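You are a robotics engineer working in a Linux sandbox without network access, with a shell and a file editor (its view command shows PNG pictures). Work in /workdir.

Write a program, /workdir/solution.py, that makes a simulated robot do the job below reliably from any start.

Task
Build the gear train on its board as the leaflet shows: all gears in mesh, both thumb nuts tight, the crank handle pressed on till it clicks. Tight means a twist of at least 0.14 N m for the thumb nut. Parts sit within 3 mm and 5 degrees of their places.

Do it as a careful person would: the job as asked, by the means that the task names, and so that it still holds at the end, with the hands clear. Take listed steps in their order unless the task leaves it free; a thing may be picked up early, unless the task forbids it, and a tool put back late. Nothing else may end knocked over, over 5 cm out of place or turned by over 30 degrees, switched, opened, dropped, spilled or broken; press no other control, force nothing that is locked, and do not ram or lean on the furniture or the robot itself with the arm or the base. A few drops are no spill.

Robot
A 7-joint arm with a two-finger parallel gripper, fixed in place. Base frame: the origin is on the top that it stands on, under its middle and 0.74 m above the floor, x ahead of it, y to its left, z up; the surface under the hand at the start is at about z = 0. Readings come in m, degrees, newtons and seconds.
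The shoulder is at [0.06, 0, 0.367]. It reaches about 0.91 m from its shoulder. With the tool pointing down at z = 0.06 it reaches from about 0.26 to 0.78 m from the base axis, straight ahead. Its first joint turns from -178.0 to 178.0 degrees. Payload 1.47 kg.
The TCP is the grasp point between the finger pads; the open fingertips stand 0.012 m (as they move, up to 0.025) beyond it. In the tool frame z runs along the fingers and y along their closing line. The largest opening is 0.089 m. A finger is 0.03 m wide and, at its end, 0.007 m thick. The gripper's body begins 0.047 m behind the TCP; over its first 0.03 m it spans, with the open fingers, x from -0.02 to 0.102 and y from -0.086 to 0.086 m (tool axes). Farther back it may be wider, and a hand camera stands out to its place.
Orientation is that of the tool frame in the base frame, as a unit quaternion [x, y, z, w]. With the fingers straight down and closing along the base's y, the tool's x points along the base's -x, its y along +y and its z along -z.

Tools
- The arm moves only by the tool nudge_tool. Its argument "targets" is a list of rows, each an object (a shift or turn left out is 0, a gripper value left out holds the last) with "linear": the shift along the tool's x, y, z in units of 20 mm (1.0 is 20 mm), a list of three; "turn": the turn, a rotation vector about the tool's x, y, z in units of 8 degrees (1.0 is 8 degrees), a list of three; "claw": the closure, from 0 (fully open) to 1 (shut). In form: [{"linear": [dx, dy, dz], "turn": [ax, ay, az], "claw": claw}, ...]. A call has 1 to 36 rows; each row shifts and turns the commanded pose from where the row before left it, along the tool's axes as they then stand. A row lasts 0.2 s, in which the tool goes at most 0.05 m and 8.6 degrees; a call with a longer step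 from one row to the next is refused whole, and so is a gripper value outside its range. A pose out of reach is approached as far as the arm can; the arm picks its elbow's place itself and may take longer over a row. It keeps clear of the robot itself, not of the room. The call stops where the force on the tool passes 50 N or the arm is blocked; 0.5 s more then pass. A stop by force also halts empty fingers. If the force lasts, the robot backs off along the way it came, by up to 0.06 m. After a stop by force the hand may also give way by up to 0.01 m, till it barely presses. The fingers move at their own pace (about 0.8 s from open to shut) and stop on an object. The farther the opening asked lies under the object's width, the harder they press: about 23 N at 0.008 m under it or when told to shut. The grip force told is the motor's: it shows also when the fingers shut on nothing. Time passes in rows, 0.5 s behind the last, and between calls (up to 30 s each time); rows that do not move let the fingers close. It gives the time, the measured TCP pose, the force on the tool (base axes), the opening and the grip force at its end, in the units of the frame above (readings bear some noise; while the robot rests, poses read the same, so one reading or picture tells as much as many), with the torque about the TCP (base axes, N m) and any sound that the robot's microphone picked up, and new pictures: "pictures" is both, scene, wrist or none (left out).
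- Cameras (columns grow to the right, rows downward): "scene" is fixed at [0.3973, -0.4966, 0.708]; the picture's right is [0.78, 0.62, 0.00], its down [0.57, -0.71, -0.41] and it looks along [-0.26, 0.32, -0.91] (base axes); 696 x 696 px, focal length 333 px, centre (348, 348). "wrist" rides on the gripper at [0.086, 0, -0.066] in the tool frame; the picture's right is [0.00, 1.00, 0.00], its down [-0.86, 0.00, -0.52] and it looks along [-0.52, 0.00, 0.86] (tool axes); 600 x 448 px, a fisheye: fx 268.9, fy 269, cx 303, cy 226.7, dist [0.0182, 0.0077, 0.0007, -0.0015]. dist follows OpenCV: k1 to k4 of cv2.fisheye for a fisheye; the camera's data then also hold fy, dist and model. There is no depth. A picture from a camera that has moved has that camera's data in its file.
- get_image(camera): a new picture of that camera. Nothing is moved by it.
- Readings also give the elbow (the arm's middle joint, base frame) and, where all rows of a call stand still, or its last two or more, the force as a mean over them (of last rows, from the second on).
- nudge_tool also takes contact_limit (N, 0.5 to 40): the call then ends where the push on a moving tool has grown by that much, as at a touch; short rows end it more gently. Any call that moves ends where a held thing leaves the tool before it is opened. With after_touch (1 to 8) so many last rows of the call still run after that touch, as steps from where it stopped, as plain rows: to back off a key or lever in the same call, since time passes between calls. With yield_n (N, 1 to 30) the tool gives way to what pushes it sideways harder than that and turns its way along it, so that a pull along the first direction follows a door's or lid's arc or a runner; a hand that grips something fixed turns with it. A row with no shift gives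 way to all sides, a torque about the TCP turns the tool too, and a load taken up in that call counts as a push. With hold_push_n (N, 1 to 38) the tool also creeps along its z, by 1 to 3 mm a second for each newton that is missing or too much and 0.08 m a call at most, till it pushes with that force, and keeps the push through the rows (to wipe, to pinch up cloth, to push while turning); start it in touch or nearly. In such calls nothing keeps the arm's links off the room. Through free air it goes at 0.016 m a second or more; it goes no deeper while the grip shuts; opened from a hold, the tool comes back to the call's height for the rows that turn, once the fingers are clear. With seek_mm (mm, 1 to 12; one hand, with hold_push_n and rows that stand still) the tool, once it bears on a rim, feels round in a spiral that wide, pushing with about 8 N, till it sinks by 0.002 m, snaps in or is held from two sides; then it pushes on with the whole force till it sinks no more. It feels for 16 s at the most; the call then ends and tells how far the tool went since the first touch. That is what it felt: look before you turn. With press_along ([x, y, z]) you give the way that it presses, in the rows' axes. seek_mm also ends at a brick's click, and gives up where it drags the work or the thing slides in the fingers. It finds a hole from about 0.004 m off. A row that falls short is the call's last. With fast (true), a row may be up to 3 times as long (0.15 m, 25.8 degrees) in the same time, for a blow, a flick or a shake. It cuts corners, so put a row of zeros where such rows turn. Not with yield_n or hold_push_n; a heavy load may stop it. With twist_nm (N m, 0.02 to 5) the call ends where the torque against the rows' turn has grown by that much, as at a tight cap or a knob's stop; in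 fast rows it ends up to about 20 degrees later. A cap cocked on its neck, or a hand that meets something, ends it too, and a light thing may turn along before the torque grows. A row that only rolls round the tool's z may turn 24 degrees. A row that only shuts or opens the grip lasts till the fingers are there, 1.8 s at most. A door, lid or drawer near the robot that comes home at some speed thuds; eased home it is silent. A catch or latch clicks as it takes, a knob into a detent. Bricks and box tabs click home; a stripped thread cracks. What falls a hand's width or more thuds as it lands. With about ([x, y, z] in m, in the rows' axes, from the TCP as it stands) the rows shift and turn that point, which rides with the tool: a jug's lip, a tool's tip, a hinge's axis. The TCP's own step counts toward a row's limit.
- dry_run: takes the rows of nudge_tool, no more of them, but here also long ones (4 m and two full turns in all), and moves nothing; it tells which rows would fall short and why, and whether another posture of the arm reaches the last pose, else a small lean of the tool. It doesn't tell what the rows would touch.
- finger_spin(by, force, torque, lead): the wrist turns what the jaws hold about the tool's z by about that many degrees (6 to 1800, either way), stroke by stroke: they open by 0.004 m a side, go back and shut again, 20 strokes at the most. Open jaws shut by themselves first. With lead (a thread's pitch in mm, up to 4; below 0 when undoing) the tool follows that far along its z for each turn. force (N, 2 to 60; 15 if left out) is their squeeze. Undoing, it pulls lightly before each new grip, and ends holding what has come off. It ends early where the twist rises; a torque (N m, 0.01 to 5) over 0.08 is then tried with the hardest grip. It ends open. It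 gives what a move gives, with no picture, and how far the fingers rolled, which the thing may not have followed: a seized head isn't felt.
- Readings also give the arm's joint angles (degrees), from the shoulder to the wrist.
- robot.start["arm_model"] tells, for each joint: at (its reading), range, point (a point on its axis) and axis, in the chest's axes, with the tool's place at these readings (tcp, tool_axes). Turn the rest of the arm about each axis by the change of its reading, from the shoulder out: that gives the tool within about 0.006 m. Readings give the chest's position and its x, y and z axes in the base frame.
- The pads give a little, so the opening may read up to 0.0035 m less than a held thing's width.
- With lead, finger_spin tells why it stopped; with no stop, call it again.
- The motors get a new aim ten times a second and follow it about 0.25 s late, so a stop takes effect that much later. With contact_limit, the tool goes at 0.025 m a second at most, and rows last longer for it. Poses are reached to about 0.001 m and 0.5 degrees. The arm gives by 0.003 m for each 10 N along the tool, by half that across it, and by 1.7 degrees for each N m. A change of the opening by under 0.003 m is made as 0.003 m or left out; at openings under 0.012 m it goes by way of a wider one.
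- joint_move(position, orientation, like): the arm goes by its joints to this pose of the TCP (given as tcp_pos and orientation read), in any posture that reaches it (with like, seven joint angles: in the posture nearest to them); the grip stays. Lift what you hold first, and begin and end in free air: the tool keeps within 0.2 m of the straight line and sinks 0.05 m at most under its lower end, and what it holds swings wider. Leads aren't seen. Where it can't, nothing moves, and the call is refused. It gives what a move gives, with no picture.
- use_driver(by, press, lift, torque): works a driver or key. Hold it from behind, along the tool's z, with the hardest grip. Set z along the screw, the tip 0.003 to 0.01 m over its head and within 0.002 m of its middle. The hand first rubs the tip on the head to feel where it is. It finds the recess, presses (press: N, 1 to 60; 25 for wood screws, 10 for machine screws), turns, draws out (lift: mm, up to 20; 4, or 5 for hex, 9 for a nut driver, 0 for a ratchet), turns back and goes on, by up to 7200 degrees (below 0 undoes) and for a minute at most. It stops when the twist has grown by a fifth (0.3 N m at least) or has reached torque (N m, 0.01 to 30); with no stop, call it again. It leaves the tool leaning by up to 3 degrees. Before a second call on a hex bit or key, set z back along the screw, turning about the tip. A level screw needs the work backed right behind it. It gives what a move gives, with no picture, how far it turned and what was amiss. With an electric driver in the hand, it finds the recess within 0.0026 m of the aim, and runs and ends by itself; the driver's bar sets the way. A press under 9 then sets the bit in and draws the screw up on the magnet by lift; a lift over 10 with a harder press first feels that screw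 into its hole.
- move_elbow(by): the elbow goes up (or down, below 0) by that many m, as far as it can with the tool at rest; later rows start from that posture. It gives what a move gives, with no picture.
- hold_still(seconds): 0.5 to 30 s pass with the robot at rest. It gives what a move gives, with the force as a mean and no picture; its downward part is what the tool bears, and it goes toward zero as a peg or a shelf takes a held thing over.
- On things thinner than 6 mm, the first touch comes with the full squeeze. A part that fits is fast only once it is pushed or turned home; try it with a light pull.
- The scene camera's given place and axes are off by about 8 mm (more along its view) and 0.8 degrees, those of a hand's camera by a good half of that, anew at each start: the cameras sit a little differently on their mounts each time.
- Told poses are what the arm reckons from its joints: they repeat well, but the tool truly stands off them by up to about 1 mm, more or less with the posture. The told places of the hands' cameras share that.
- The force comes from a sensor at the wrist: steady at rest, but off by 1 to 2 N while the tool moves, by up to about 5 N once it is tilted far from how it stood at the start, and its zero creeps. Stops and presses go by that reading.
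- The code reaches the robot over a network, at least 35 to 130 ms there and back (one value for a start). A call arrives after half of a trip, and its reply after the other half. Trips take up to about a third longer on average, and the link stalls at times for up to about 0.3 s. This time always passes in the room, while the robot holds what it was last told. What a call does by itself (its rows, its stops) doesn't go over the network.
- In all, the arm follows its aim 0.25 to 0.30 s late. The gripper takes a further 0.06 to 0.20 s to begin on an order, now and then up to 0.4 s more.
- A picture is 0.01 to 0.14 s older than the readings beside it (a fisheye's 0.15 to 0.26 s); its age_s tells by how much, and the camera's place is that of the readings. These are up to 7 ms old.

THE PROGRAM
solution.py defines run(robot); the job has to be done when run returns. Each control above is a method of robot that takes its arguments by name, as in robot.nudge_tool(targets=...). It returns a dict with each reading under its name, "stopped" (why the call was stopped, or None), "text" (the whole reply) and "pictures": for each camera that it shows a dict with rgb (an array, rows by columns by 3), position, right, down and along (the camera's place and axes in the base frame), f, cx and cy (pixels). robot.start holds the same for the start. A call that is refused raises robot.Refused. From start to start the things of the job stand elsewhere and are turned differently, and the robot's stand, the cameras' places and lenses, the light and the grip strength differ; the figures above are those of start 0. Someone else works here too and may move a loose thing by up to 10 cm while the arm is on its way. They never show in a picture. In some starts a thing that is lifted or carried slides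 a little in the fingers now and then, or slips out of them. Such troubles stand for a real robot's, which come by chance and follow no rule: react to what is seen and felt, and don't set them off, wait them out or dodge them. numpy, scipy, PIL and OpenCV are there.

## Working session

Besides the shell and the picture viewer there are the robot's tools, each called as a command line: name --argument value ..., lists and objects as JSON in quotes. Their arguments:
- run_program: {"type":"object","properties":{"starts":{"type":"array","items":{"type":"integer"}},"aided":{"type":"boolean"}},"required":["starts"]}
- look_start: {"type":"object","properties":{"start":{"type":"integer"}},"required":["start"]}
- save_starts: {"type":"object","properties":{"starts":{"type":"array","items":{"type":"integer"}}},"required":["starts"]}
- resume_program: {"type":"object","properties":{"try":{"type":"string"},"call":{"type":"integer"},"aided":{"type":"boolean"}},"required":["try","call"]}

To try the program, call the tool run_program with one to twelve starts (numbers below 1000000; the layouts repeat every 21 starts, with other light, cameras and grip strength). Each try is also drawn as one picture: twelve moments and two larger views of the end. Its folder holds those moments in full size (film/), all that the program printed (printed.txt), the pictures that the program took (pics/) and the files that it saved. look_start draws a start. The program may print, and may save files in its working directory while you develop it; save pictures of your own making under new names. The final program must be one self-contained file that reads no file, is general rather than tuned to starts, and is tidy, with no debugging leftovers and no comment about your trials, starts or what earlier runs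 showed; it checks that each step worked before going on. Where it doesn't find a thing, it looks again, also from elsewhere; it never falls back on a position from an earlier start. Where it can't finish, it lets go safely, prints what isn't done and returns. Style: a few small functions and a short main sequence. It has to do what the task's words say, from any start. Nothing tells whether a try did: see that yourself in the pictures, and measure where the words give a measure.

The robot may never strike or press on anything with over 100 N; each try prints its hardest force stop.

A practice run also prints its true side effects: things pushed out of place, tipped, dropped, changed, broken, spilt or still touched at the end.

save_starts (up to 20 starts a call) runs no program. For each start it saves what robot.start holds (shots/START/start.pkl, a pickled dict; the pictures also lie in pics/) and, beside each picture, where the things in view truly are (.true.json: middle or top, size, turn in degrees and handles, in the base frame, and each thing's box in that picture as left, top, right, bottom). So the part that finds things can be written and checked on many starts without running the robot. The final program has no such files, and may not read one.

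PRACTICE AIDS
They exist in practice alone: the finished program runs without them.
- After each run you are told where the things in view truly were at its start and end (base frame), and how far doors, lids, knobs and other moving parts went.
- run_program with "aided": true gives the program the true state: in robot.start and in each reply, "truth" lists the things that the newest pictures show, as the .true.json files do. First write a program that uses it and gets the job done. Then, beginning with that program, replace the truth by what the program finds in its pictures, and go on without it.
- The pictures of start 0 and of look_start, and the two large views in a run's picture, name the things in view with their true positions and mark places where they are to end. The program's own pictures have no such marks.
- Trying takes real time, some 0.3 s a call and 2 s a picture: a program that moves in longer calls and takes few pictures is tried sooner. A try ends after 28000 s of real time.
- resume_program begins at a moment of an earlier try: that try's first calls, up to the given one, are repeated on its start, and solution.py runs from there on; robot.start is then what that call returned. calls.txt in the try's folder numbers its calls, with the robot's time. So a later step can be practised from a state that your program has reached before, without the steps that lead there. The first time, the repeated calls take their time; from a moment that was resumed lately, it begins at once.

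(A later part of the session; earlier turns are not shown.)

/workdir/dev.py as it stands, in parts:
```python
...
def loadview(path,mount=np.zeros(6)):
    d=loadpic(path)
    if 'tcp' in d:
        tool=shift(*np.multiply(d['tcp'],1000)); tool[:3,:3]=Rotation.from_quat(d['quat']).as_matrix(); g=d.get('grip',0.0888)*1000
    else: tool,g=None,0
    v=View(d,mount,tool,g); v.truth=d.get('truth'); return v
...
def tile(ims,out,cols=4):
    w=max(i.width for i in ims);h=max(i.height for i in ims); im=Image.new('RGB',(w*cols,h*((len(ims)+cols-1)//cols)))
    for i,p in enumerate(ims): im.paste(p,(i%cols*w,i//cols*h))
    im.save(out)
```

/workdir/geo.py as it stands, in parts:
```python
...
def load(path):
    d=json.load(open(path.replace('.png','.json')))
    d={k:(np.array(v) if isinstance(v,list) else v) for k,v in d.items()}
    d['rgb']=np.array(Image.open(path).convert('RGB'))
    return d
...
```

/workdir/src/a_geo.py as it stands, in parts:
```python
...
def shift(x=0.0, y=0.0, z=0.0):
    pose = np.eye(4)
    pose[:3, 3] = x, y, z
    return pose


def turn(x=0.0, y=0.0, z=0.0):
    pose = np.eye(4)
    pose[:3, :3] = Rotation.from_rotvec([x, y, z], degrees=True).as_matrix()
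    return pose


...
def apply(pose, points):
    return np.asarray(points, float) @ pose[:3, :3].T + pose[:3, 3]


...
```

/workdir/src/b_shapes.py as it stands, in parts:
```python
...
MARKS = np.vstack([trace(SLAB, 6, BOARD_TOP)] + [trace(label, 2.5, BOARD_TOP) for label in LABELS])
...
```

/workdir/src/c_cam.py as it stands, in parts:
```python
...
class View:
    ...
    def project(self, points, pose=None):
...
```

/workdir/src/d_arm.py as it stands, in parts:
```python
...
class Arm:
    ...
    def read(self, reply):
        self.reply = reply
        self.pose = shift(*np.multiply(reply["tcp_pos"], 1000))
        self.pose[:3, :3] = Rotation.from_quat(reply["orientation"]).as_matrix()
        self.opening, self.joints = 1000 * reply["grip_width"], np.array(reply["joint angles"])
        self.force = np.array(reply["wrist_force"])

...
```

View /workdir/runs/012_start18/film.png

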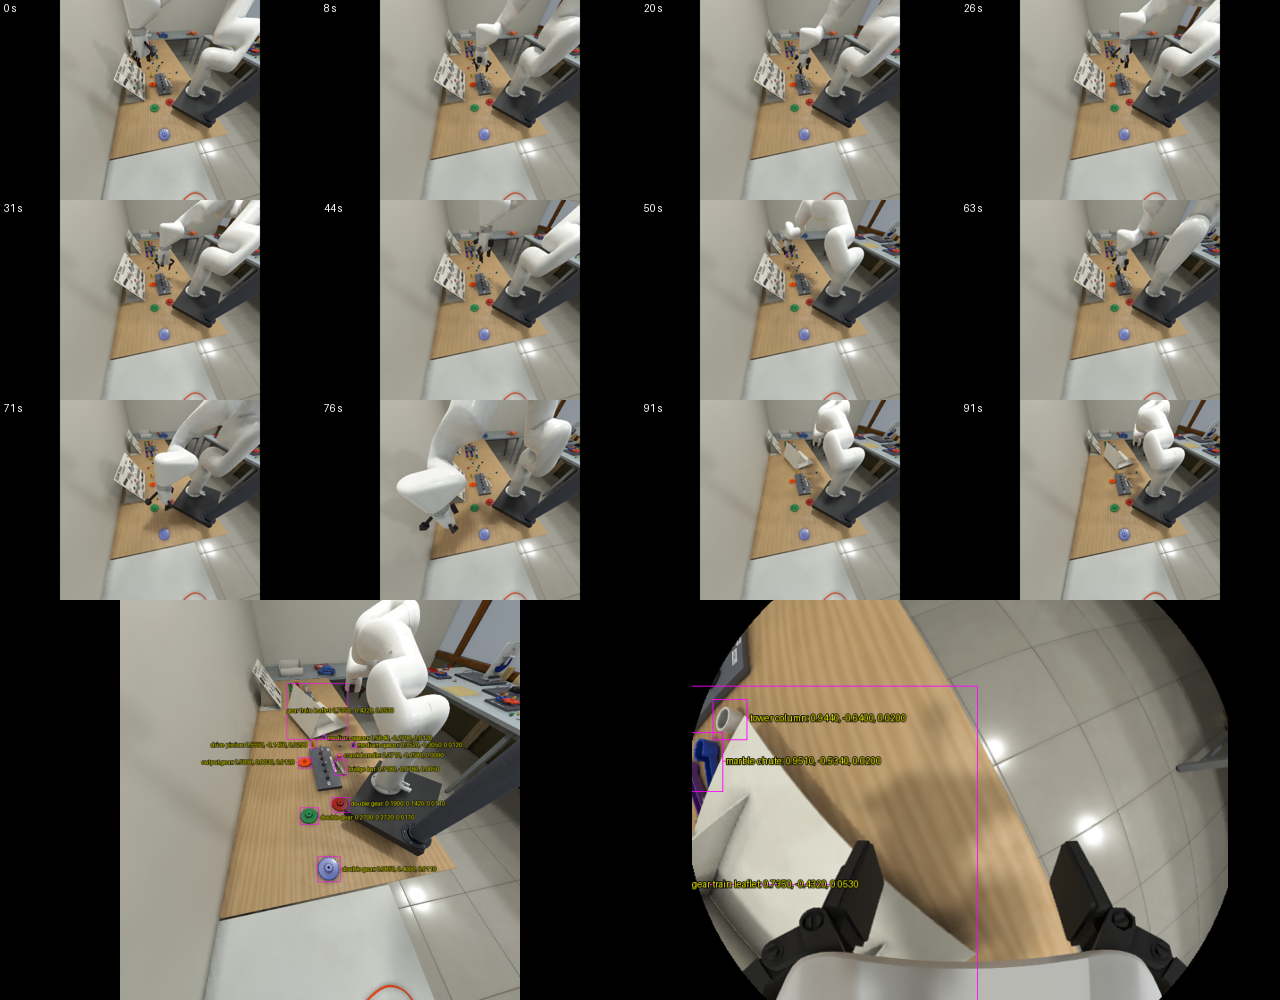

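```bash
cd /workdir; cat src/*.py
```

```text
"""Builds the gear train of the leaflet.  Lengths are in mm, angles in degrees, poses are 4x4."""
import collections
import contextlib
import functools
import itertools

import cv2
import numpy as np
from scipy.spatial.transform import Rotation


class Trouble(Exception):
    """A step did not work out."""


# ---------------------------------------------------------------- poses

def shift(x=0.0, y=0.0, z=0.0):
    pose = np.eye(4)
    pose[:3, 3] = x, y, z
    return pose


def turn(x=0.0, y=0.0, z=0.0):
    pose = np.eye(4)
    pose[:3, :3] = Rotation.from_rotvec([x, y, z], degrees=True).as_matrix()
    return pose


def motion(six):
    return shift(*six[:3]) @ turn(*six[3:6])


def rotvec(pose):
    return Rotation.from_matrix(pose[:3, :3]).as_rotvec(degrees=True)


def apply(pose, points):
    return np.asarray(points, float) @ pose[:3, :3].T + pose[:3, 3]


def heading(pose):
    return np.degrees(np.arctan2(pose[1, 0], pose[0, 0]))


def tilt(pose):
    return np.degrees(np.arccos(np.clip(pose[2, 2], -1, 1)))


def wrap(angle, period=360.0):
    return (angle + period / 2) % period - period / 2


def downward(yaw, lean=0.0):
    """The tool pointing down, its camera side toward yaw; lean tips the wrist to that side."""
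    return turn(z=yaw) @ turn(y=lean) @ turn(x=180)


inv = np.linalg.inv
norm = np.linalg.norm


# ---------------------------------------------------------------- shapes

def star(radii, x=0.0, repeat=1):
    """An outline from radii at even angles round (x, 0)."""
    r = np.tile(np.asarray(radii, float), repeat)
    a = np.linspace(0, 2 * np.pi, len(r), endpoint=False)
    return np.column_stack([x + r * np.cos(a), r * np.sin(a)])


def disc(radius, x=0.0):
    return star([radius], x, 48)


def hexagon(flats):
    return star([flats / np.sqrt(3)], 0, 6)


def oblong(x, y, length, width):
    return np.array([[-1, -1], [1, -1], [1, 1], [-1, 1]]) * [length / 2, width / 2] + [x, y]


def trace(outline, spacing, z):
    """Rows of point, tangent and outward normal along an outline at height z."""
    sides = np.roll(outline, -1, 0) - outline
    lengths = norm(sides, axis=1)
    along = np.arange(spacing / 2, lengths.sum(), spacing)
    i = np.searchsorted(np.cumsum(lengths), along)
    tangent, zero = (sides / lengths[:, None])[i], np.zeros(len(i))
    point = outline[i] + tangent * (along - (np.cumsum(lengths) - lengths)[i])[:, None]
    return np.column_stack([point, zero + z, tangent, zero, tangent[:, ::-1] * [1, -1], zero])


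class Shape:
    """Upright prisms (outline, foot, top) with holes (outline, top) through them."""
    CELL = 0.25

    def __init__(self, *solids, holes=()):
        self.solids, corners = solids, np.vstack([solid[0] for solid in solids])
        self.low, self.top = corners.min(0) - 3, max([solid[2] for solid in solids] + [hole[1] for hole in holes])
        self.middle = np.r_[(corners.min(0) + corners.max(0)) / 2, self.top / 2]
        self.radius = norm(corners - self.middle[:2], axis=1).max()
        self.heights = np.zeros(((corners.max(0) + 3 - self.low) / self.CELL).astype(int)[::-1], np.float32)
        for outline, top in [solid[::2] for solid in solids] + [(hole[0], 0) for hole in holes]:
            cv2.fillPoly(self.heights, [np.int32((outline - self.low) / self.CELL * 16)], top, shift=4)
        rims = [trace(outline, 1.2, z) * np.repeat([1, 1, -1], 3) for outline, top in holes for z in (0, top)]
        for outline, foot, top in solids:
            for z, level in ((foot, foot + 0.1), (top, top - 0.1)):
                rim = trace(outline, 1.2, z)
                rims.append(rim[self.height(rim[:, :3] + 0.6 * rim[:, 6:]) < level])
        self.rims = np.vstack(rims)

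    def height(self, points):
        i = np.clip(np.int32((points[..., :2] - self.low) / self.CELL + 0.5), 0, np.array(self.heights.shape[::-1]) - 1)
        return self.heights[i[..., 1], i[..., 0]]

    def edges(self, eye):
        """Points and tangents of the edges that are seen from eye (all in the shape's frame)."""
        edges = [self.rims]
        for outline, foot, top in self.solids:
            sides = np.roll(outline, -1, 0) - outline
            out = sides[:, ::-1] * [1, -1] / norm(sides, axis=1)[:, None]
            facing = ((eye[:2] - outline) * out).sum(1) > 0
            for i in np.flatnonzero((facing != np.roll(facing, 1)) & (norm(sides, axis=1) < 12)):
                edges += [[[*outline[i], z, 0, 0, 1, *(out[i] + out[i - 1]) / 2, 0]]
                          for z in np.arange(foot + 1.5, top - 1, 1.5)]
        point, tangent, out = np.split(np.vstack(edges), 3, axis=1)
        ray = (eye - point) / norm(eye - point, axis=1)[:, None]
        path = point + 0.45 * out + ray * np.linspace(0.05, 1, 32)[:, None, None] ** 2 * (self.top + self.radius)
        hidden = ((path[..., 2] < self.height(path)) & (path[..., 2] > 0)).any(0)
        return point[~hidden], tangent[~hidden]

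    def shadow(self, pose, eye):
        """Outlines on the table behind the shape, as seen from eye."""
        outlines = []
        for outline, foot, top in self.solids:
            points = apply(pose, np.vstack([np.insert(outline, 2, z, axis=1) for z in (foot, top)]))
            points = eye[:2] + (points - eye)[:, :2] * eye[2] / np.maximum(eye[2] - points[:, 2:], 20)
            outlines.append(cv2.convexHull(np.float32(points))[:, 0])
        return outlines


def wheel(teeth, root, tip, foot_width, tip_width):
    half = np.arcsin(np.array([-foot_width / root, -tip_width / tip, tip_width / tip, foot_width / root]) / 2)
    angles = (np.arange(teeth)[:, None] * 2 * np.pi / teeth + half).ravel()
    return np.tile([root, tip, tip, root], teeth)[:, None] * np.column_stack([np.cos(angles), np.sin(angles)])


def tube(height):
    return Shape((disc(10), 0, height), holes=[(disc(4.25), height)])


BOARD_TOP, PITCH, SHAFT_TOPS = 18.0, 52.5, (76.0, 89.0, 76.0, 89.0, 76.0)
SLAB = oblong(0.25, 1.2, 338, 120.4)
LABELS = oblong(-141.15, 0, 20.2, 12.3), oblong(0, -52.9, 130.3, 12.3), oblong(134.95, -52.9, 26.4, 12.4)
MARKS = np.vstack([trace(SLAB, 6, BOARD_TOP)] + [trace(label, 2.5, BOARD_TOP) for label in LABELS])
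LARGE, SMALL = wheel(30, 34.4, 39.7, 4.6, 1.0), wheel(12, 11.9, 17.1, 3.6, 1.0)
DOUBLE = Shape((LARGE, 0.5, 9), (disc(34.3), 9, 10), (SMALL, 10, 21), (disc(11.8), 21, 22), holes=[(disc(4.05), 22)])
OUTPUT = Shape((LARGE, 0.5, 9), (disc(34.3), 9, 10), (disc(9.9), 10, 12), (hexagon(15.5), 12, 23),
               holes=[(disc(4.05), 24)])
PINION = Shape((SMALL, 0.5, 10), (disc(11.8), 10, 11), (disc(10), 11, 47), (hexagon(15.5), 47, 57),
               holes=[(disc(4.05), 58)])
HANDLE = Shape((disc(8.5), 0, 26))
BAR = Shape(*[(oblong(x, 0, 40, 16), 0, 9.6) for x in (-PITCH / 2, PITCH / 2)],
            *[(disc(11, x), 0, 9.6) for x in (-PITCH, 0, PITCH)], holes=[(disc(4.3, x), 9.6) for x in (-PITCH, 0, PITCH)])
NUT = Shape((star(13.2 + np.cos(np.arange(8) * np.pi / 4), 0, 6), 0, 14), holes=[(disc(4.1), 14)])
NUT.rims = np.vstack([NUT.rims, trace(disc(6.7), 1.0, 14.05)])  # its brass insert
CRANK = Shape((disc(12.4), 0, 9.8), (oblong(19.5, 0, 17, 14), 0, 9.8), (disc(7.7, 28), 0, 9.8), (disc(3.2, 28), 9.8, 21),
              holes=[(hexagon(16), 9.8)])
POINTER = Shape((disc(12.4), 0, 9.6), (np.array([[10, -7.2], [37, -0.5], [37, 0.5], [10, 7.2]]), 0, 9.6),
                holes=[(hexagon(16), 9.6)])
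# ---------------------------------------------------------------- pictures

CAMERA = np.array([86.0, 0.0, -66.0])


def fingertip(opening):
    """How far the fingertips stand beyond the TCP."""
    return np.sqrt(55.0 ** 2 - (opening / 2 - 8.9) ** 2) - 30.0


def hand_boxes(opening):
    """Boxes (low corner, high corner) round the fingers and the gripper's body, in the tool frame."""
    half, tip = opening / 2, fingertip(opening)
    finger = [((-15.5, half, tip - 22), (15.5, half + 7.5, tip)),
              ((-15.5, half, tip - 42), (15.5, half + 13, tip - 17)),
              ((-17, half + 3, tip - 58), (17, half + 30, tip - 40)),
              ((-17, 8, -65), (17, half + 45, tip - 50))]
    other = [((a[0], -b[1], a[2]), (b[0], -a[1], b[2])) for a, b in finger]
    return np.array(finger + other + [((-26, -45, -75), (26, 45, -47)), ((-38, -60, -150), (38, 60, -75))])


class View:
    """A picture with the pose of its camera; mount corrects the told pose."""

    def __init__(self, picture, mount=np.zeros(6), tool=None, opening=0.0):
        self.lens, self.tool, self.opening = picture, tool, opening
        self.rgb = cv2.GaussianBlur(picture["rgb"].astype(np.float32), (0, 0), 0.7)
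        self.told = shift(*np.multiply(picture["position"], 1000))
        axes = np.column_stack([picture[k] for k in ("right", "down", "along")])
        self.told[:3, :3] = Rotation.from_matrix(axes).as_matrix()
        self.pose = self.told @ motion(mount)

    def project(self, points, pose=None):
        lens = self.lens
        x, y, z = np.moveaxis(apply(inv(self.pose if pose is None else pose), points), -1, 0)
        if lens.get("model") == "fisheye":
            r = np.hypot(x, y) + 1e-9
            t = np.arctan2(r, z)
            scale = t * np.polyval([*lens["dist"][::-1], 1], np.minimum(t, 1.5) ** 2) / r
        else:
            scale = 1 / np.maximum(z, 1e-3)
        return np.stack([lens["cx"] + lens["f"] * x * scale,
                         lens["cy"] + lens.get("fy", lens["f"]) * y * scale], -1)

    def sample(self, pixels):
        return cv2.remap(self.rgb, pixels.astype(np.float32), None, cv2.INTER_LINEAR)

    def shows(self, points, margin=0.5):
        """Which points lie in the picture and are not behind the hand."""
        uv = self.project(points)
        size = np.array(self.rgb.shape[1::-1])
        seen = ((uv > 4) & (uv < size - 5)).all(-1)
        if self.tool is None:
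            return seen
        seen &= norm(uv - [self.lens["cx"], self.lens["cy"]], axis=-1) < 285
        eye = apply(inv(self.tool), self.pose[:3, 3])
        ray = apply(inv(self.tool), points) - eye + 1e-9
        for low, high in hand_boxes(self.opening):
            a, b = (low - margin - eye) / ray, (high + margin - eye) / ray
            enter, leave = np.minimum(a, b).max(-1), np.maximum(a, b).min(-1)
            seen &= (enter > leave) | (enter > 1) | (leave < 0)
        return seen

    def match(self, points, tangents, reach):
        """The nearest strong colour edge across each model edge: pixel, normal and weight."""
        uv = self.project(points)
        normal = (self.project(points + 0.1 * tangents) - uv)[:, ::-1] * [-1, 1]
        normal /= norm(normal, axis=1)[:, None] + 1e-12
        offsets = np.arange(-reach - 1, reach + 1.01, 0.25)
        colours = self.sample(uv[:, None] + offsets[:, None] * normal[:, None])
        slope = norm(colours[:, 4:] - colours[:, :-4], axis=-1) / np.sqrt(colours.mean((1, 2)) + 10)[:, None]
        before, peak, after, offsets = slope[:, :-2], slope[:, 1:-1], slope[:, 2:], offsets[3:-3]
        score = peak * ((peak >= before) & (peak > after)) * np.exp(-0.7 * (offsets / reach) ** 2)
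        best = np.arange(len(uv)), score.argmax(1)
        a, b, c = before[best], peak[best], after[best]
        found = offsets[best[1]] + np.clip(0.125 * (a - c) / (a - 2 * b + c - 1e-9), -0.2, 0.2)
        return uv + found[:, None] * normal, normal, np.clip(b - 0.35, 0, 1) * (score[best] > 0)


def fit(model, spread, reaches):
    """Fits model edges to the pictures.

    model(x) lists (view, camera pose, thing's pose, edges function); x has the prior 0 +- spread.
    Returns x and the share of the edges that was found."""
    spread = np.asarray(spread, float)
    x = np.zeros(len(spread))
    for reach in reaches:
        found = []
        for view, camera, thing, edges in model(x):
            placed = view.pose @ inv(camera) @ thing
            points, tangents = edges(apply(inv(thing), camera[:3, 3]))
            seen = view.shows(apply(placed, points))
            points = np.vstack([points[seen], points[:1]])
            tangents = np.vstack([tangents[seen], tangents[:1]])
            found.append((points, *view.match(apply(placed, points), tangents @ placed[:3, :3].T, reach)))

        def misses(y):
            return np.concatenate([((view.project(apply(thing, points), camera) - uv) * normal).sum(1)
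                                   for (view, camera, thing, _), (points, uv, normal, _) in zip(model(y), found)])

        strength, miss = np.concatenate([f[3] for f in found]), misses(x)
        slopes = np.column_stack([(misses(x + 0.01 * d) - miss) / 0.01 for d in np.diag(spread)])
        step = np.zeros(len(x))
        for _ in range(8):
            weight = strength / (1 + ((miss + slopes @ step) / (0.25 * reach)) ** 2)
            step = -np.linalg.solve(slopes.T * weight @ slopes + np.eye(len(x)),
                                    slopes.T @ (weight * miss) + x / np.maximum(spread, 1e-9))
        x = x + step * spread
    return x, np.mean((np.abs(miss + slopes @ step) < 0.7) & (strength > 0.2))


def board_edges(eye):
    return MARKS[:, :3], MARKS[:, 3:6]




# ---------------------------------------------------------------- the arm

SHOULDER = np.array([60.0, 0.0, 367.0])
LIMITS = np.array([[-165, -80, -60, 36, -100, -88, -163], [165, 112, 60, 180, 100, 170, 163]])


def polar(pose):
    """Distance and direction of a pose from the arm's first axis."""
    x, y = pose[:2, 3] - SHOULDER[:2]
    return np.hypot(x, y), np.degrees(np.arctan2(y, x))


def postures(pose):
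    """All joint angles that reach a pose, at steps of the last joint."""
    def about(axis, angles):
        return Rotation.from_rotvec(np.multiply.outer(angles, np.eye(3)[axis])).as_matrix()

    upper, fore = np.array([52.5, 0, 293.0]), np.array([77.5, 0, 342.5])
    q7 = np.radians(np.arange(-163, 163.1, 1.0))
    wrist = pose[:3, :3] @ np.diag([-1, -1, 1]) @ about(2, -q7)
    v = (SHOULDER - pose[:3, 3]) @ wrist + [-76, 0, 247]
    cosine = ((v ** 2).sum(1) - upper @ upper - fore @ fore) / (2 * norm(upper) * norm(fore))
    q4 = np.arccos(np.clip(cosine, -1, 1)) + np.arctan2(*upper[::2]) + np.arctan2(*fore[::2])
    u = about(1, -q4) @ -upper - fore * [-1, 1, 1]
    sine, found = -v[:, 1] / u[:, 0], []
    for q5 in (np.arcsin(np.clip(sine, -1, 1)), np.pi - np.arcsin(np.clip(sine, -1, 1))):
        q6 = np.arctan2(u[:, 0] * np.cos(q5), u[:, 2]) - np.arctan2(v[:, 0], v[:, 2])
        m = wrist @ about(1, -q6) @ about(2, -q5) @ about(1, -q4)
        for s in (1, -1):
            q = [np.arctan2(s * m[:, 1, 2], s * m[:, 0, 2]), s * np.arccos(np.clip(m[:, 2, 2], -1, 1)),
                 np.arctan2(s * m[:, 2, 1], -s * m[:, 2, 0]), q4, q5, q6, q7]
            found.append(wrap(np.degrees(np.column_stack(q)))[(abs(cosine) < 1) & (abs(sine) < 1)])
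    found = np.vstack(found)
    return found[((found >= LIMITS[0]) & (found <= LIMITS[1])).all(1)]


def usual(pose):
    """The joint angles with the elbow most nearly upright, or None where the pose is out of reach."""
    return min(postures(pose), key=lambda joints: abs(joints[2]), default=None)
< truncated lines 329-381 >
...ough the poses, a row each; tells whether it got to the end."""
        targets = rows(self.goal, poses)
        if opening is not None:
            targets[0]["claw"] = float(np.clip(1 - opening / 89, 0, 1))
        for i in range(0, len(targets), 36):
            self.read(self.robot.nudge_tool(targets=targets[i:i + 36], **options))
            if self.reply["stopped"] or "out of reach" in self.reply["text"]:
                self.goal = self.pose
                return False
        self.goal = poses[-1]
        return True

    def move(self, pose, step=45.0, **options):
        return self.follow(between(self.goal, pose, step), **options)

    def rise(self, by, step=45.0, **options):
        return self.move(shift(z=by) @ self.goal, step, **options)

    def grip(self, opening):
        self.follow([self.goal], opening)

    def look(self):
        self.follow([self.goal] * 2, pictures="wrist")
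        return View(self.reply["pictures"]["wrist"], self.mount, self.pose, self.opening)

    def can(self, poses):
        """Whether the arm gets through the poses without falling short."""
        poses = poses[::-(len(poses) // 36 + 1)][::-1]
        return "would fall short" not in self.robot.dry_run(targets=rows(self.goal, poses))["text"]

    def unwind(self, pose):
        """Goes to a pose by the joints, into the usual posture."""
        with contextlib.suppress(self.robot.Refused):
            self.read(self.robot.joint_move(position=(pose[:3, 3] / 1000).tolist(), like=usual(pose).tolist(),
                                            orientation=Rotation.from_matrix(pose[:3, :3]).as_quat().tolist()))
            self.goal = self.pose if self.reply["stopped"] else pose


# ---------------------------------------------------------------- parts and surroundings

# The jaws close to width at x, with the fingertips down to floor and the hand at one of the yaws.
Hold = collections.namedtuple("Hold", "width floor yaws x", defaults=(range(0, 360, 15), 0.0))
# A way to rest: the part's pose in a frame on the table, the turn after which it looks the same, its holds.
Rest = collections.namedtuple("Rest", "pose period holds")
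SIXTHS, ALONG = range(0, 360, 60), (0, 180)
ASKEW = [yaw + off for yaw in ALONG for off in (0, -10, 10)]
CROSSWISE = [yaw + 90 for yaw in ASKEW]


class Kind:
    """A kind of part.  It is fitted by its first hold; one with a girth can also lie, its foot toward x."""

    def __init__(self, name, colour, shape, period, *holds, girth=None, slope=0.0):
        self.name, self.colour, self.shape = name, colour, shape
        self.rests = [Rest(np.eye(4), period, holds)]
        if girth:
            pose = shift(z=girth / 2 + 0.32 * slope) @ turn(y=-90 - slope) @ shift(z=-shape.top / 2)
            self.rests.append(Rest(pose, 360, [Hold(girth, 1.5, ASKEW), Hold(shape.top, 1.5, CROSSWISE)]))


KINDS = {kind.name: kind for kind in (
    Kind("short spacer", "white", tube(11.5), 15, Hold(20, 1.5), girth=20),
    Kind("medium spacer", "teal", tube(23), 15, Hold(20, 9), girth=20),
    Kind("long spacer", "grey", tube(34.5), 15, Hold(20, 18), girth=20),
    Kind("handle", "yellow", HANDLE, 15, Hold(17, 12), girth=17),
    Kind("pinion", "yellow", PINION, 60, Hold(15.5, 48, SIXTHS), Hold(20, 34), girth=20, slope=10),
    *[Kind(colour + " gear", colour, DOUBLE, 60, Hold(33.3, 11.5, range(15, 360, 30)))
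      for colour in ("blue", "red", "green")],
    Kind("output gear", "orange", OUTPUT, 60, Hold(15.5, 13.5, SIXTHS), Hold(17.5, 13.5)),
    Kind("bridge bar", "white", BAR, 180, Hold(22, 1.5, ALONG), *[Hold(22, 1.5, ASKEW, x) for x in (0, -PITCH, PITCH)]),
    Kind("thumb nut", "black", NUT, 60, Hold(25.5, 2.5, SIXTHS), Hold(27, 2.5), girth=25.5),
    Kind("crank", "red", CRANK, 360, Hold(25, 1.5, ALONG), Hold(6.4, 11.5, x=28)),
    Kind("pointer", "blue", POINTER, 360, Hold(25, 1.5, ALONG),
         Hold(25, 1.5, [yaw + off for yaw in ASKEW for off in (-14, 14)]), Hold(49, 1.5, CROSSWISE, 12)))}


class Part:
    def __init__(self, kind, frame, lying=False, score=0.0):
        self.kind, self.frame, self.lying, self.score = kind, frame, lying, score
        self.rest = kind.rests[lying]

    @property
    def pose(self):
        return self.frame @ self.rest.pose

    @property
    def middle(self):
        return apply(self.pose, self.kind.shape.middle)


def skin(low, high, step):
    """Points on the faces of a box."""
    grid = np.stack(np.meshgrid(*[np.linspace(a, b, int((b - a) / step) + 2) for a, b in zip(low, high)]), -1)
    return grid[((grid == low) | (grid == high)).any(-1)]


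@functools.lru_cache
def hand_points(opening, margin):
    wide = [((64, -22, -100), (106, 22, -45)), ((26, -15, -150), (70, 15, -80)),
            ((-72, -35, -165), (-38, 35, -95)), ((-52, -52, -300), (52, 52, -150))]
    grow = np.array([margin, margin, 0])
    return np.vstack([skin(low - grow, high + grow, 5 if high[2] > -48 else 12)
                      for low, high in np.vstack([hand_boxes(opening), wide])])


class Scene:
    """What stands on the table, as a map of heights."""
    CELL, LOW, SIZE = 2.0, np.array([-400.0, -1100.0]), (1100, 750)

    def __init__(self, board):
        self.board, self.loose, self.built, self.others = board, [], [], []
        self.leaflet = (-260.0, 260.0)

    def shaft(self, index, z=0.0):
        return self.board @ shift((index - 2) * PITCH, 0, z)

    def home(self):
        """A pose in free air, high over the board."""
        azimuth = polar(self.board)[1]
        return shift(SHOULDER[0], 0, 290) @ turn(z=azimuth) @ shift(310) @ downward(0)

    def heights(self, without=None):
        grid = np.zeros(self.SIZE, np.float32)
        prisms = [(np.eye(4), oblong(-7, 50, 270, 344), 101), (shift(*SHOULDER), disc(66), 500),
                  (self.board, SLAB, BOARD_TOP), (self.board, oblong(0, 520, 3000, 220), 2000)]
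        prisms += [(self.shaft(i), disc(5), top) for i, top in enumerate(SHAFT_TOPS)]
        left, right = self.leaflet
        prisms += [(self.board, oblong((left + right) / 2, y + 100, right - left, 200), (y - 205) * 1.56)
                   for y in range(215, 385, 8)]
        prisms += [(np.eye(4), outline, top) for outline, top in self.others]
        for part in self.loose + self.built:
            shape = part.kind.shape
            if part is not without and tilt(part.pose) < 20:
                prisms += [(part.pose, outline, part.pose[2, 3] + top) for outline, _, top in shape.solids]
            elif part is not without:
                points = apply(part.pose, shape.rims[:, :3])
                prisms.append((np.eye(4), cv2.convexHull(np.float32(points[:, :2]))[:, 0], points[:, 2].max()))
        for pose, outline, top in sorted(prisms, key=lambda prism: prism[2]):
            cells = (outline @ pose[:2, :2].T + pose[:2, 3] - self.LOW) / self.CELL
            cv2.fillPoly(grid, [np.round(cells * 16).astype(np.int32)], float(top), shift=4)
        return grid

    def gap(self, grid, pose, points):
        """The least height of the points, at a pose, over what is under them."""
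        points = apply(pose, points)
        i = np.clip(np.round((points[:, :2] - self.LOW) / self.CELL).astype(int), 0, np.array(self.SIZE[::-1]) - 1)
        return (points[:, 2] - grid[i[:, 1], i[:, 0]]).min()


def grasp(hold, yaw, lean):
    """The tool's pose in the frame that the part rests in."""
    aside = np.clip(lean / 2.5, -9, 9)
    edge = hold.floor + (15.5 - abs(aside)) * np.sin(np.radians(abs(lean)))
    return shift(hold.x, 0, edge) @ downward(yaw, lean) @ shift(-aside, 0, -fingertip(hold.width))


# ---------------------------------------------------------------- getting about

def strain(pose):
    """How far the elbow has to swing aside for a pose, in degrees; infinite where it is out of reach."""
    joints = usual(pose) if abs(wrap(heading(pose) - polar(pose)[1])) < 152 else None
    return np.inf if joints is None else abs(joints[2])


def route(arm, scene, target, opening, load=None, margin=12):
    """A way to a pose that stays low but clears everything; load is points carried with the hand."""
    grid, points = scene.heights(), hand_points(round(opening), margin)
    if norm(target[:2, 3] - arm.goal[:2, 3]) > 40:
        grid = np.maximum(grid, max([part.pose[2, 3] + part.kind.shape.top for part in scene.loose], default=60))
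    if load is not None:
        points = np.vstack([points] + [load + [x, y, 0] for x in (-margin, margin) for y in (-margin, margin)])
    ends = [shift(z=min(arm.goal[2, 3], target[2, 3]) - pose[2, 3]) @ pose for pose in (arm.goal, target)]
    way = across(*ends)
    lifts = np.array([margin - min(scene.gap(grid, pose, points) for pose in between(a, b, 12) + [a])
                      for a, b in zip(way, way[1:])])
    lifts = np.maximum(np.r_[lifts, target[2, 3] - ends[1][2, 3]], np.r_[arm.goal[2, 3] - ends[0][2, 3], lifts])
    lifts = (lifts - 22.0 * abs(np.subtract.outer(*[np.arange(len(way))] * 2))).max(1).clip(0)
    if lifts.max() > 300:
        return None
    way = [shift(z=lift) @ pose for lift, pose in zip(lifts, way)]
    return between(arm.goal, way[0], 30) + way + [way[-1]] + between(way[-1], target, 30)


def travel(arm, scene, target, opening=None, load=None, then=()):
    """Goes to a pose, from a posture that also allows the poses that are to follow."""
    width = max(arm.opening, opening or 0)
    contorted = np.abs(arm.joints[[2, 4]]).max() > 95 and norm(target[:2, 3] - arm.goal[:2, 3]) > 60
    poses = route(arm, scene, target, width, load)
    if poses is not None and (contorted or not arm.can([*poses, *then])):
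        home = scene.home()
        print('  unwind', arm.joints, contorted)  # DEV
        way = route(arm, scene, home, width, load)
        arm.follow(way if way and arm.can(way) else between(arm.goal, shift(z=home[2, 3] - arm.goal[2, 3]) @ arm.goal))
        arm.unwind(home)
        poses = route(arm, scene, target, width, load)
        if poses is not None and not arm.can([*poses, *then]):
            print('  cannot', arm.robot.dry_run(targets=rows(arm.goal, [*poses, *then][::-2][::-1]))['text'][:300])  # DEV
            poses = None
    if poses is None or not arm.follow(poses, opening):
        raise Trouble("the way is barred")


def viewpoints(scene, point, distance, toward=None):
    """Poses that put the point in the middle of the picture, if possible with the camera toward a direction."""
    grid, eye = scene.heights(), CAMERA + distance * np.array([-0.517, 0, 0.856])
    azimuth = polar(shift(*point))[1]
    wanted = 0 if toward is None else wrap(toward - azimuth)
    choices = itertools.product(range(-40, 30, 10), wanted + np.arange(-180, 180, 20))
    for lean, roll in sorted(choices, key=lambda c: abs(c[0] + 2) + abs(c[1] - wanted) / (5 if toward is None else 1)):
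        pose = shift(*point) @ downward(azimuth + roll, lean) @ shift(*-eye)
        if polar(pose)[0] > 170 and strain(pose) < 15 and scene.gap(grid, pose, hand_points(89, 12)) > 13:
            yield pose


def view_of(arm, scene, point, distance, toward=None):
    for pose in itertools.islice(viewpoints(scene, point, distance, toward), 4):
        with contextlib.suppress(Trouble):
            travel(arm, scene, pose, 89)
            return arm.look()
    return None


# ---------------------------------------------------------------- finding the board

def plan_view(view, frame, low, high, cell):
    """The picture laid onto the plane of frame: colours, what is seen, and the points."""
    x, y = np.meshgrid(np.arange(low[0], high[0], cell), np.arange(low[1], high[1], cell))
    points = apply(frame, np.dstack([x, y, 0 * x]))
    seen = view.shows(points[::3, ::3], 3) & (apply(inv(view.pose), points[::3, ::3])[..., 2] > 0)
    return view.sample(view.project(points)), np.kron(seen, np.ones((3, 3), bool))[:len(x), :len(x[0])], points


def spot_board(view):
    """Places that look like the board, a grey slab with wood around it; the best first."""
    colours, seen, points = plan_view(view, shift(z=BOARD_TOP), (-50, -800), (850, 800), 5)
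    warmth = np.log((colours[..., 0] + 3) / (colours[..., 2] + 3))
    wood = np.percentile(warmth[seen & (colours.sum(-1) > 120)], 88)
    grey, wooden = np.float32(seen & (warmth < wood - 0.35)), np.float32(seen & (abs(warmth - wood) < 0.25))
    x, y = np.meshgrid(*[np.arange(-42, 43) * 5.0] * 2)
    best, yaws = np.zeros_like(grey), np.zeros_like(grey)
    for yaw in range(-180, 0, 3):
        c, s = np.cos(np.radians(yaw)), np.sin(np.radians(yaw))
        beyond = np.maximum(abs(c * x + s * y) - 169, abs(c * y - s * x) - 60)
        rim, ring = np.float32((beyond < -3) & (beyond > -30)), np.float32((beyond > 5) & (beyond < 30))
        score = cv2.filter2D(grey, -1, rim / rim.sum()) * cv2.filter2D(wooden, -1, ring / ring.sum())
        yaws[score > best], best = yaw, np.maximum(best, score)
    best[(points[..., 0] < 80) | (norm(points[..., :2], axis=-1) > 700)], found = 0, []
    for _ in range(2):
        i = np.unravel_index(best.argmax(), best.shape)
        pose = shift(*points[i][:2]) @ turn(z=yaws[i])
        found.append((best[i], pose if apply(inv(pose), SHOULDER)[1] < 0 else pose @ turn(z=180)))
        best[norm(points - points[i], axis=-1) < 200] = 0
    return found


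def calibrate(arm, board):
    """Looks at the board from all sides and fits its pose together with the camera's mount."""
    scene, (distance, azimuth) = Scene(board), polar(board)
    views = []
    for roll, height, lean in ((-120, 190, 0), (-60, 230, 0), (0, 170, 0), (0, 230, -20), (60, 230, 0), (120, 190, 0)):
        spot = shift(SHOULDER[0]) @ turn(z=azimuth) @ shift(max(distance, 270 - 3 * lean), 0, height)
        with contextlib.suppress(Trouble):
            travel(arm, scene, spot @ downward(roll, lean), 89)
            views.append(arm.look())
    results = []
    for guess in (board, board @ turn(z=180)):
        x, share = fit(lambda x: [(v, v.told @ motion(x[:6]), guess @ motion(x[6:]), board_edges) for v in views],
                       [6, 6, 8, 0.7, 0.7, 0.7, 15, 15, 0.3, 0.05, 0.05, 3], [24, 20, 16, 12, 8, 6, 4, 3, 2, 1.5, 1.5])
        results.append((share, x[:6], guess @ motion(x[6:])))
    share, mount, pose = max(results, key=lambda result: result[0])
    print('calibrate', [round(r[0], 2) for r in results], mount, pose[:3, 3], heading(pose))  # DEV
    for i, v in enumerate(views): v.pose = v.told @ motion(mount); keep(v, f'cal{i}')  # DEV
    if share < 0.5:
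        return None
    arm.mount = mount
    return shift(*pose[:2, 3]) @ turn(z=heading(pose))


def find_board(arm):
    spots = spot_board(View(arm.robot.start["pictures"]["scene"]))
    for score, pose in spots:
        print('spot', score, pose[:2, 3], heading(pose))  # DEV
        board = calibrate(arm, pose) if score > 0.2 else None
        if board is not None:
            return board
    raise Trouble("the board was not found")
```

```bash
cd /workdir; sed -n 40,100p src/d_arm.py; cat dev.py devlog.py devtruth.py e2.py mk.sh; python -c "
import json
t=json.load(open('shots/18/pics/000_scene.true.json'))
print(json.dumps(t)[:3000])"
```

```text
    """The joint angles with the elbow most nearly upright, or None where the pose is out of reach."""
    return min(postures(pose), key=lambda joints: abs(joints[2]), default=None)


def between(start, end, step=45.0, angle=8.0):
    """Poses on the straight way from start to end."""
    way, spin = end[:3, 3] - start[:3, 3], rotvec(inv(start) @ end)
    count = int(max(norm(way) / step, norm(spin) / angle) + 0.999) or 1
    return [shift(*way * i / count) @ start @ turn(*spin * i / count) for i in range(1, count + 1)]


def across(start, end):
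    """Poses from start to end on a way that keeps off the robot's column and within the wrist's roll."""
    def split(pose):
        side = np.cross([0, 0, -1], pose[:3, 2])
        lean = side / (norm(side) + 1e-12) * (180 - tilt(pose))
        return np.r_[pose[:3, 3], lean, wrap(heading(turn(*-lean) @ pose) - polar(pose)[1]), polar(pose)[0]]

    a, b, fine = split(start), split(end), []
    for t in np.linspace(0, 1, 121):
        x, y, z, *lean, roll, distance = a + t * (b - a)
        radius, azimuth = polar(shift(x, y))
        radius = max(radius, min(235, distance + 300 * t * (1 - t)))
        fine.append(shift(SHOULDER[0], 0, z) @ turn(z=azimuth) @ shift(radius) @ turn(z=-azimuth) @ turn(*lean)
                    @ downward(azimuth + roll))
    poses = [start]
    for pose, following in zip(fine, fine[1:]):
        step = inv(poses[-1]) @ following
        if norm(step[:3, 3]) > 40 or norm(rotvec(step)) > 8.3:
            poses.append(pose)
    return poses + [end]


def rows(start, poses):
    steps = [inv(a) @ b for a, b in zip([start, *poses], poses)]
    return [{"linear": (step[:3, 3] / 20).tolist(), "turn": (rotvec(step) / 8).tolist()} for step in steps]


class Arm:
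    """The robot with its latest readings; goal is the pose that it was last told."""

    def __init__(self, robot):
        self.robot, self.mount = robot, np.zeros(6)
        self.read(robot.start)
        self.goal = self.pose

    def read(self, reply):
        self.reply = reply
        self.pose = shift(*np.multiply(reply["tcp_pos"], 1000))
        self.pose[:3, :3] = Rotation.from_quat(reply["orientation"]).as_matrix()
        self.opening, self.joints = 1000 * reply["grip_width"], np.array(reply["joint angles"])
        self.force = np.array(reply["wrist_force"])

    def follow(self, poses, opening=None, **options):
        """Runs through the poses, a row each; tells whether it got to the end."""
        targets = rows(self.goal, poses)
        if opening is not None:
            targets[0]["claw"] = float(np.clip(1 - opening / 89, 0, 1))
        for i in range(0, len(targets), 36):
            self.read(self.robot.nudge_tool(targets=targets[i:i + 36], **options))
            if self.reply["stopped"] or "out of reach" in self.reply["text"]:
"""development helpers: loads the src files into this namespace"""
import glob, json, pickle, time, sys, os
for _f in sorted(glob.glob('/workdir/src/*.py')):
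    exec(compile(open(_f).read(), _f, 'exec'))
from PIL import Image, ImageDraw
np.set_printoptions(precision=2, suppress=True, linewidth=170)
def loadpic(path):
    d=json.load(open(path.replace('.png','.json')))
    d['rgb']=np.array(Image.open(path).convert('RGB'))
    return d
def loadview(path,mount=np.zeros(6)):
    d=loadpic(path)
    if 'tcp' in d:
        tool=shift(*np.multiply(d['tcp'],1000)); tool[:3,:3]=Rotation.from_quat(d['quat']).as_matrix(); g=d.get('grip',0.0888)*1000
    else: tool,g=None,0
    v=View(d,mount,tool,g); v.truth=d.get('truth'); return v
def overlay(view,items,centre=None,half=80,scale=4,label=''):
    """items: (shape,pose)"""
    if centre is None: centre=view.project(apply(items[0][1],items[0][0].middle))
    x0,y0=int(centre[0]-half),int(centre[1]-half)
    im=Image.fromarray(np.asarray(view.lens['rgb'])).crop((x0,y0,x0+2*half,y0+2*half)).resize((2*half*scale,2*half*scale),Image.BICUBIC)
    d=ImageDraw.Draw(im)
    for s,p in items:
        pts,_=s.edges(apply(inv(p),view.pose[:3,3])); w=apply(p,pts); w=w[view.shows(w)]
        for u,v in (view.project(w)-[x0,y0]+0.5)*scale: d.rectangle([u-.5,v-.5,u+.5,v+.5],fill='magenta')
    d.text((3,3),label,fill='white')
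    return im
def tile(ims,out,cols=4):
    w=max(i.width for i in ims);h=max(i.height for i in ims); im=Image.new('RGB',(w*cols,h*((len(ims)+cols-1)//cols)))
    for i,p in enumerate(ims): im.paste(p,(i%cols*w,i//cols*h))
    im.save(out)


# ---------------------------------------------------------------- DEV ONLY
import json as _json, time as _time
from PIL import Image as _Image
np.set_printoptions(precision=2, suppress=True, linewidth=200)
def say(arm, tag=''):
    r = arm.reply
    extra = [l for l in r['text'].split('\n') if l.split(':')[0] not in ('time_s','tcp_pos','orientation','wrist_force','wrist_torque','grip_width','finger_force','joint angles','elbow','chest position','chest axes') and not l.startswith('joints allow') and 'picture' not in l]
    e = inv(arm.goal) @ arm.pose
    print(tag, 't', r['time_s'], 'p', arm.pose[:3, 3], 'e', e[:3, 3], rotvec(e).round(1), 'F', r['wrist_force'], 'T', r['wrist_torque'], 'w', round(arm.opening, 1), r['finger_force'], 'q', np.round(arm.joints).astype(int).tolist(), '|', ' / '.join(extra))
def keep(view, tag, truth=None):
    c = {k: (v.tolist() if hasattr(v, 'tolist') else v) for k, v in view.lens.items() if k != 'rgb'}
    _Image.fromarray(view.lens['rgb']).save(f'x_{tag}.png')
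    if view.tool is not None:
        c['tcp'] = (view.tool[:3, 3] / 1000).tolist(); c['quat'] = Rotation.from_matrix(view.tool[:3, :3]).as_quat().tolist(); c['grip'] = view.opening / 1000
    c['truth'] = truth; c['pose'] = view.pose.tolist()
    _json.dump(c, open(f'x_{tag}.json', 'w'))


NAMES={'drive pinion':'pinion','hand crank':'crank','output pointer':'pointer','crank handle':'handle'}
def true_parts(things, colours=None):
    out=[]; k=0
    for t in things:
        n=NAMES.get(t['name'],t['name'])
        if n=='double gear': n=(colours or ['blue','red','green'])[k]+' gear'; k+=1
        if n not in KINDS: continue
        c=np.multiply(t['centre'],1000); K=KINDS[n]
        if t['tilt']>60 and len(K.rests)>1: out.append(Part(K,shift(c[0],c[1])@turn(z=t['yaw']),True))
        else: out.append(Part(K,shift(c[0],c[1],t['foot_top_z'][0]*1000)@turn(z=t['yaw'])@shift(-{'crank':11.5,'pointer':11.75}.get(n,0))))
    return out
def run(robot):
    import sys
    sys.stdout=open('log.txt','w')
    arm=Arm(robot)
    board=find_board(arm)
    scene=Scene(board)
    np.save('board.npy',board); np.save('mount.npy',arm.mount)
    spots=apply(board,[(x,y,0) for x in range(-540,601,95) for y in range(-280,321,100) if abs(x)>200 or y<200])
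    grid=scene.heights()
    spots=np.array([s for s in spots if 130<polar(shift(*s))[0]<850 and s[0]>0 and scene.gap(grid,shift(*s),np.zeros((1,3)))>-60])
    n=0; near=board[:3,3]
    while len(spots):
        i=norm(spots-near,axis=1).argmin() if n else (spots@board[:3,0]).argmin()
        near=spots[i]; close=spots[norm(spots-near,axis=1)<200].mean(0)
        v=view_of(arm,scene,(near+close)/2,270); spots=np.delete(spots,i,0)
        if v is None: print('no view',near); continue
        say(arm,f'view {apply(inv(board),near)} lean {180-tilt(arm.pose):.0f}'); keep(v,f's{n}'); n+=1
        ring=spots[:,None]+np.c_[disc(45)[::6],np.zeros(8)]
        spots=spots[~(v.shows(ring).all(1)&(norm(spots-v.pose[:3,3],axis=1)<340))]
    sys.stdout.flush()
#!/bin/bash
# mk.sh [extra files]: builds solution.py from src/ plus the extra (dev) files
cd /workdir; cat src/*.py "$@" > solution.py; python -m py_compile solution.py && wc -l solution.py
{"time_s": 0.0, "things": [{"name": "drive pinion", "centre": [0.573, -0.055, 0.029], "size": [0.034, 0.034, 0.058], "yaw": 100.0, "tilt": 0, "foot_top_z": [0.0, 0.058], "box": [313, 253, 322, 271]}, {"name": "double gear", "centre": [0.085, 0.4, 0.011], "size": [0.08, 0.079, 0.022], "yaw": -19.0, "tilt": 0, "foot_top_z": [0.0, 0.022], "box": [343, 446, 383, 490]}, {"name": "double gear", "centre": [0.19, 0.142, 0.011], "size": [0.08, 0.079, 0.022], "yaw": -9.0, "tilt": 0, "foot_top_z": [0.0, 0.022], "box": [368, 343, 398, 369]}, {"name": "double gear", "centre": [0.27, 0.272, 0.011], "size": [0.08, 0.079, 0.022], "yaw": 118.0, "tilt": 0, "foot_top_z": [0.0, 0.022], "box": [313, 361, 345, 390]}, {"name": "output gear", "centre": [0.469, 0.045, 0.012], "size": [0.08, 0.079, 0.024], "yaw": -27.0, "tilt": 0, "foot_top_z": [0.0, 0.024], "box": [311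, 286, 335, 304]}, {"name": "short spacer", "centre": [0.712, -0.252, 0.006], "size": [0.02, 0.02, 0.012], "yaw": 4.0, "tilt": 0, "foot_top_z": [0.0, 0.012]}, {"name": "short spacer", "centre": [0.422, -0.261, 0.006], "size": [0.02, 0.02, 0.012], "yaw": -59.0, "tilt": 0, "foot_top_z": [0.0, 0.012]}, {"name": "medium spacer", "centre": [0.592, -0.194, 0.012], "size": [0.02, 0.02, 0.023], "yaw": 179.0, "tilt": 0, "foot_top_z": [0.0, 0.023], "box": [334, 241, 339, 250]}, {"name": "medium spacer", "centre": [0.352, -0.305, 0.012], "size": [0.02, 0.02, 0.023], "yaw": 98.0, "tilt": 0, "foot_top_z": [0.0, 0.023], "box": [403, 248, 409, 256]}, {"name": "long spacer", "centre": [0.615, -0.263, 0.017], "size": [0.02, 0.02, 0.035], "yaw": -176.0, "tilt": 0, "foot_top_z": [0.0, 0.035], "box": [339, 229, 344, 240]}, {"name": "bridge bar", "centre": [0.318, -0.078, 0.005], "size": [0.127, 0.022, 0.01], "yaw": -35.0, "tilt": 0, "foot_top_z": [0.0, 0.01], "box": [373, 278, 393, 305]}, {"name": "hand crank", "centre": [0.732, -0.185, 0.011], "size": [0.048, 0.025, 0.022], "yaw": -90.0, "tilt": 0, "foot_top_z": [0.0, 0.022], "box": [302, 231, 312, 241]}, {"name": "output pointer", "centre": [0.762, -0.334, 0.005], "size": [0.048, 0.025, 0.01], "yaw": -81.0, "tilt": 0, "foot_top_z": [0.0, 0.01], "box": [320, 216, 327, 223]}, {"name": "thumb nut", "centre": [0.64, -0.317, 0.007], "size": [0.029, 0.026, 0.014], "yaw": -179.0, "tilt": 0, "foot_top_z": [0.0, 0.014], "box": [341, 226, 348, 232]}, {"name": "thumb nut", "centre": [0.656, -0.425, 0.007], "size": [0.029, 0.026, 0.014], "yaw": 172.0, "tilt": 0, "foot_top_z": [0.0, 0.014], "box": [353, 214, 359, 220]}, {"name": "crank handle", "centre": [0.371, -0.158, 0.009], "size": [0.017, 0.017, 0.026], "yaw": -120.0, "tilt": 90, "foot_top_z": [0.0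, 0.017], "box": [377, 268, 386, 275]}]}
```

```bash
cd /workdir; cat > t.py <<'EOF'
exec(open('dev.py').read())
ims=[]
for i in range(6):
    v=loadview(f'runs/012_start18/x_cal{i}.png'); d=json.load(open(f'runs/012_start18/x_cal{i}.json')); v.pose=np.array(d['pose'])
    b=np.load('runs/012_start18/board.npy')
    im=Image.fromarray(v.lens['rgb']); dr=ImageDraw.Draw(im)
    for u,w in v.project(apply(b,MARKS[:,:3])): dr.point((u,w),fill='magenta')
    g=shift(380,-35)@turn(z=-48)
    for u,w in v.project(apply(g,MARKS[:,:3]),v.told): dr.point((u,w),fill='cyan')
    ims.append(im)
tile(ims,'v/a.png',3)
EOF
python t.py
```

```text
(no output)
```

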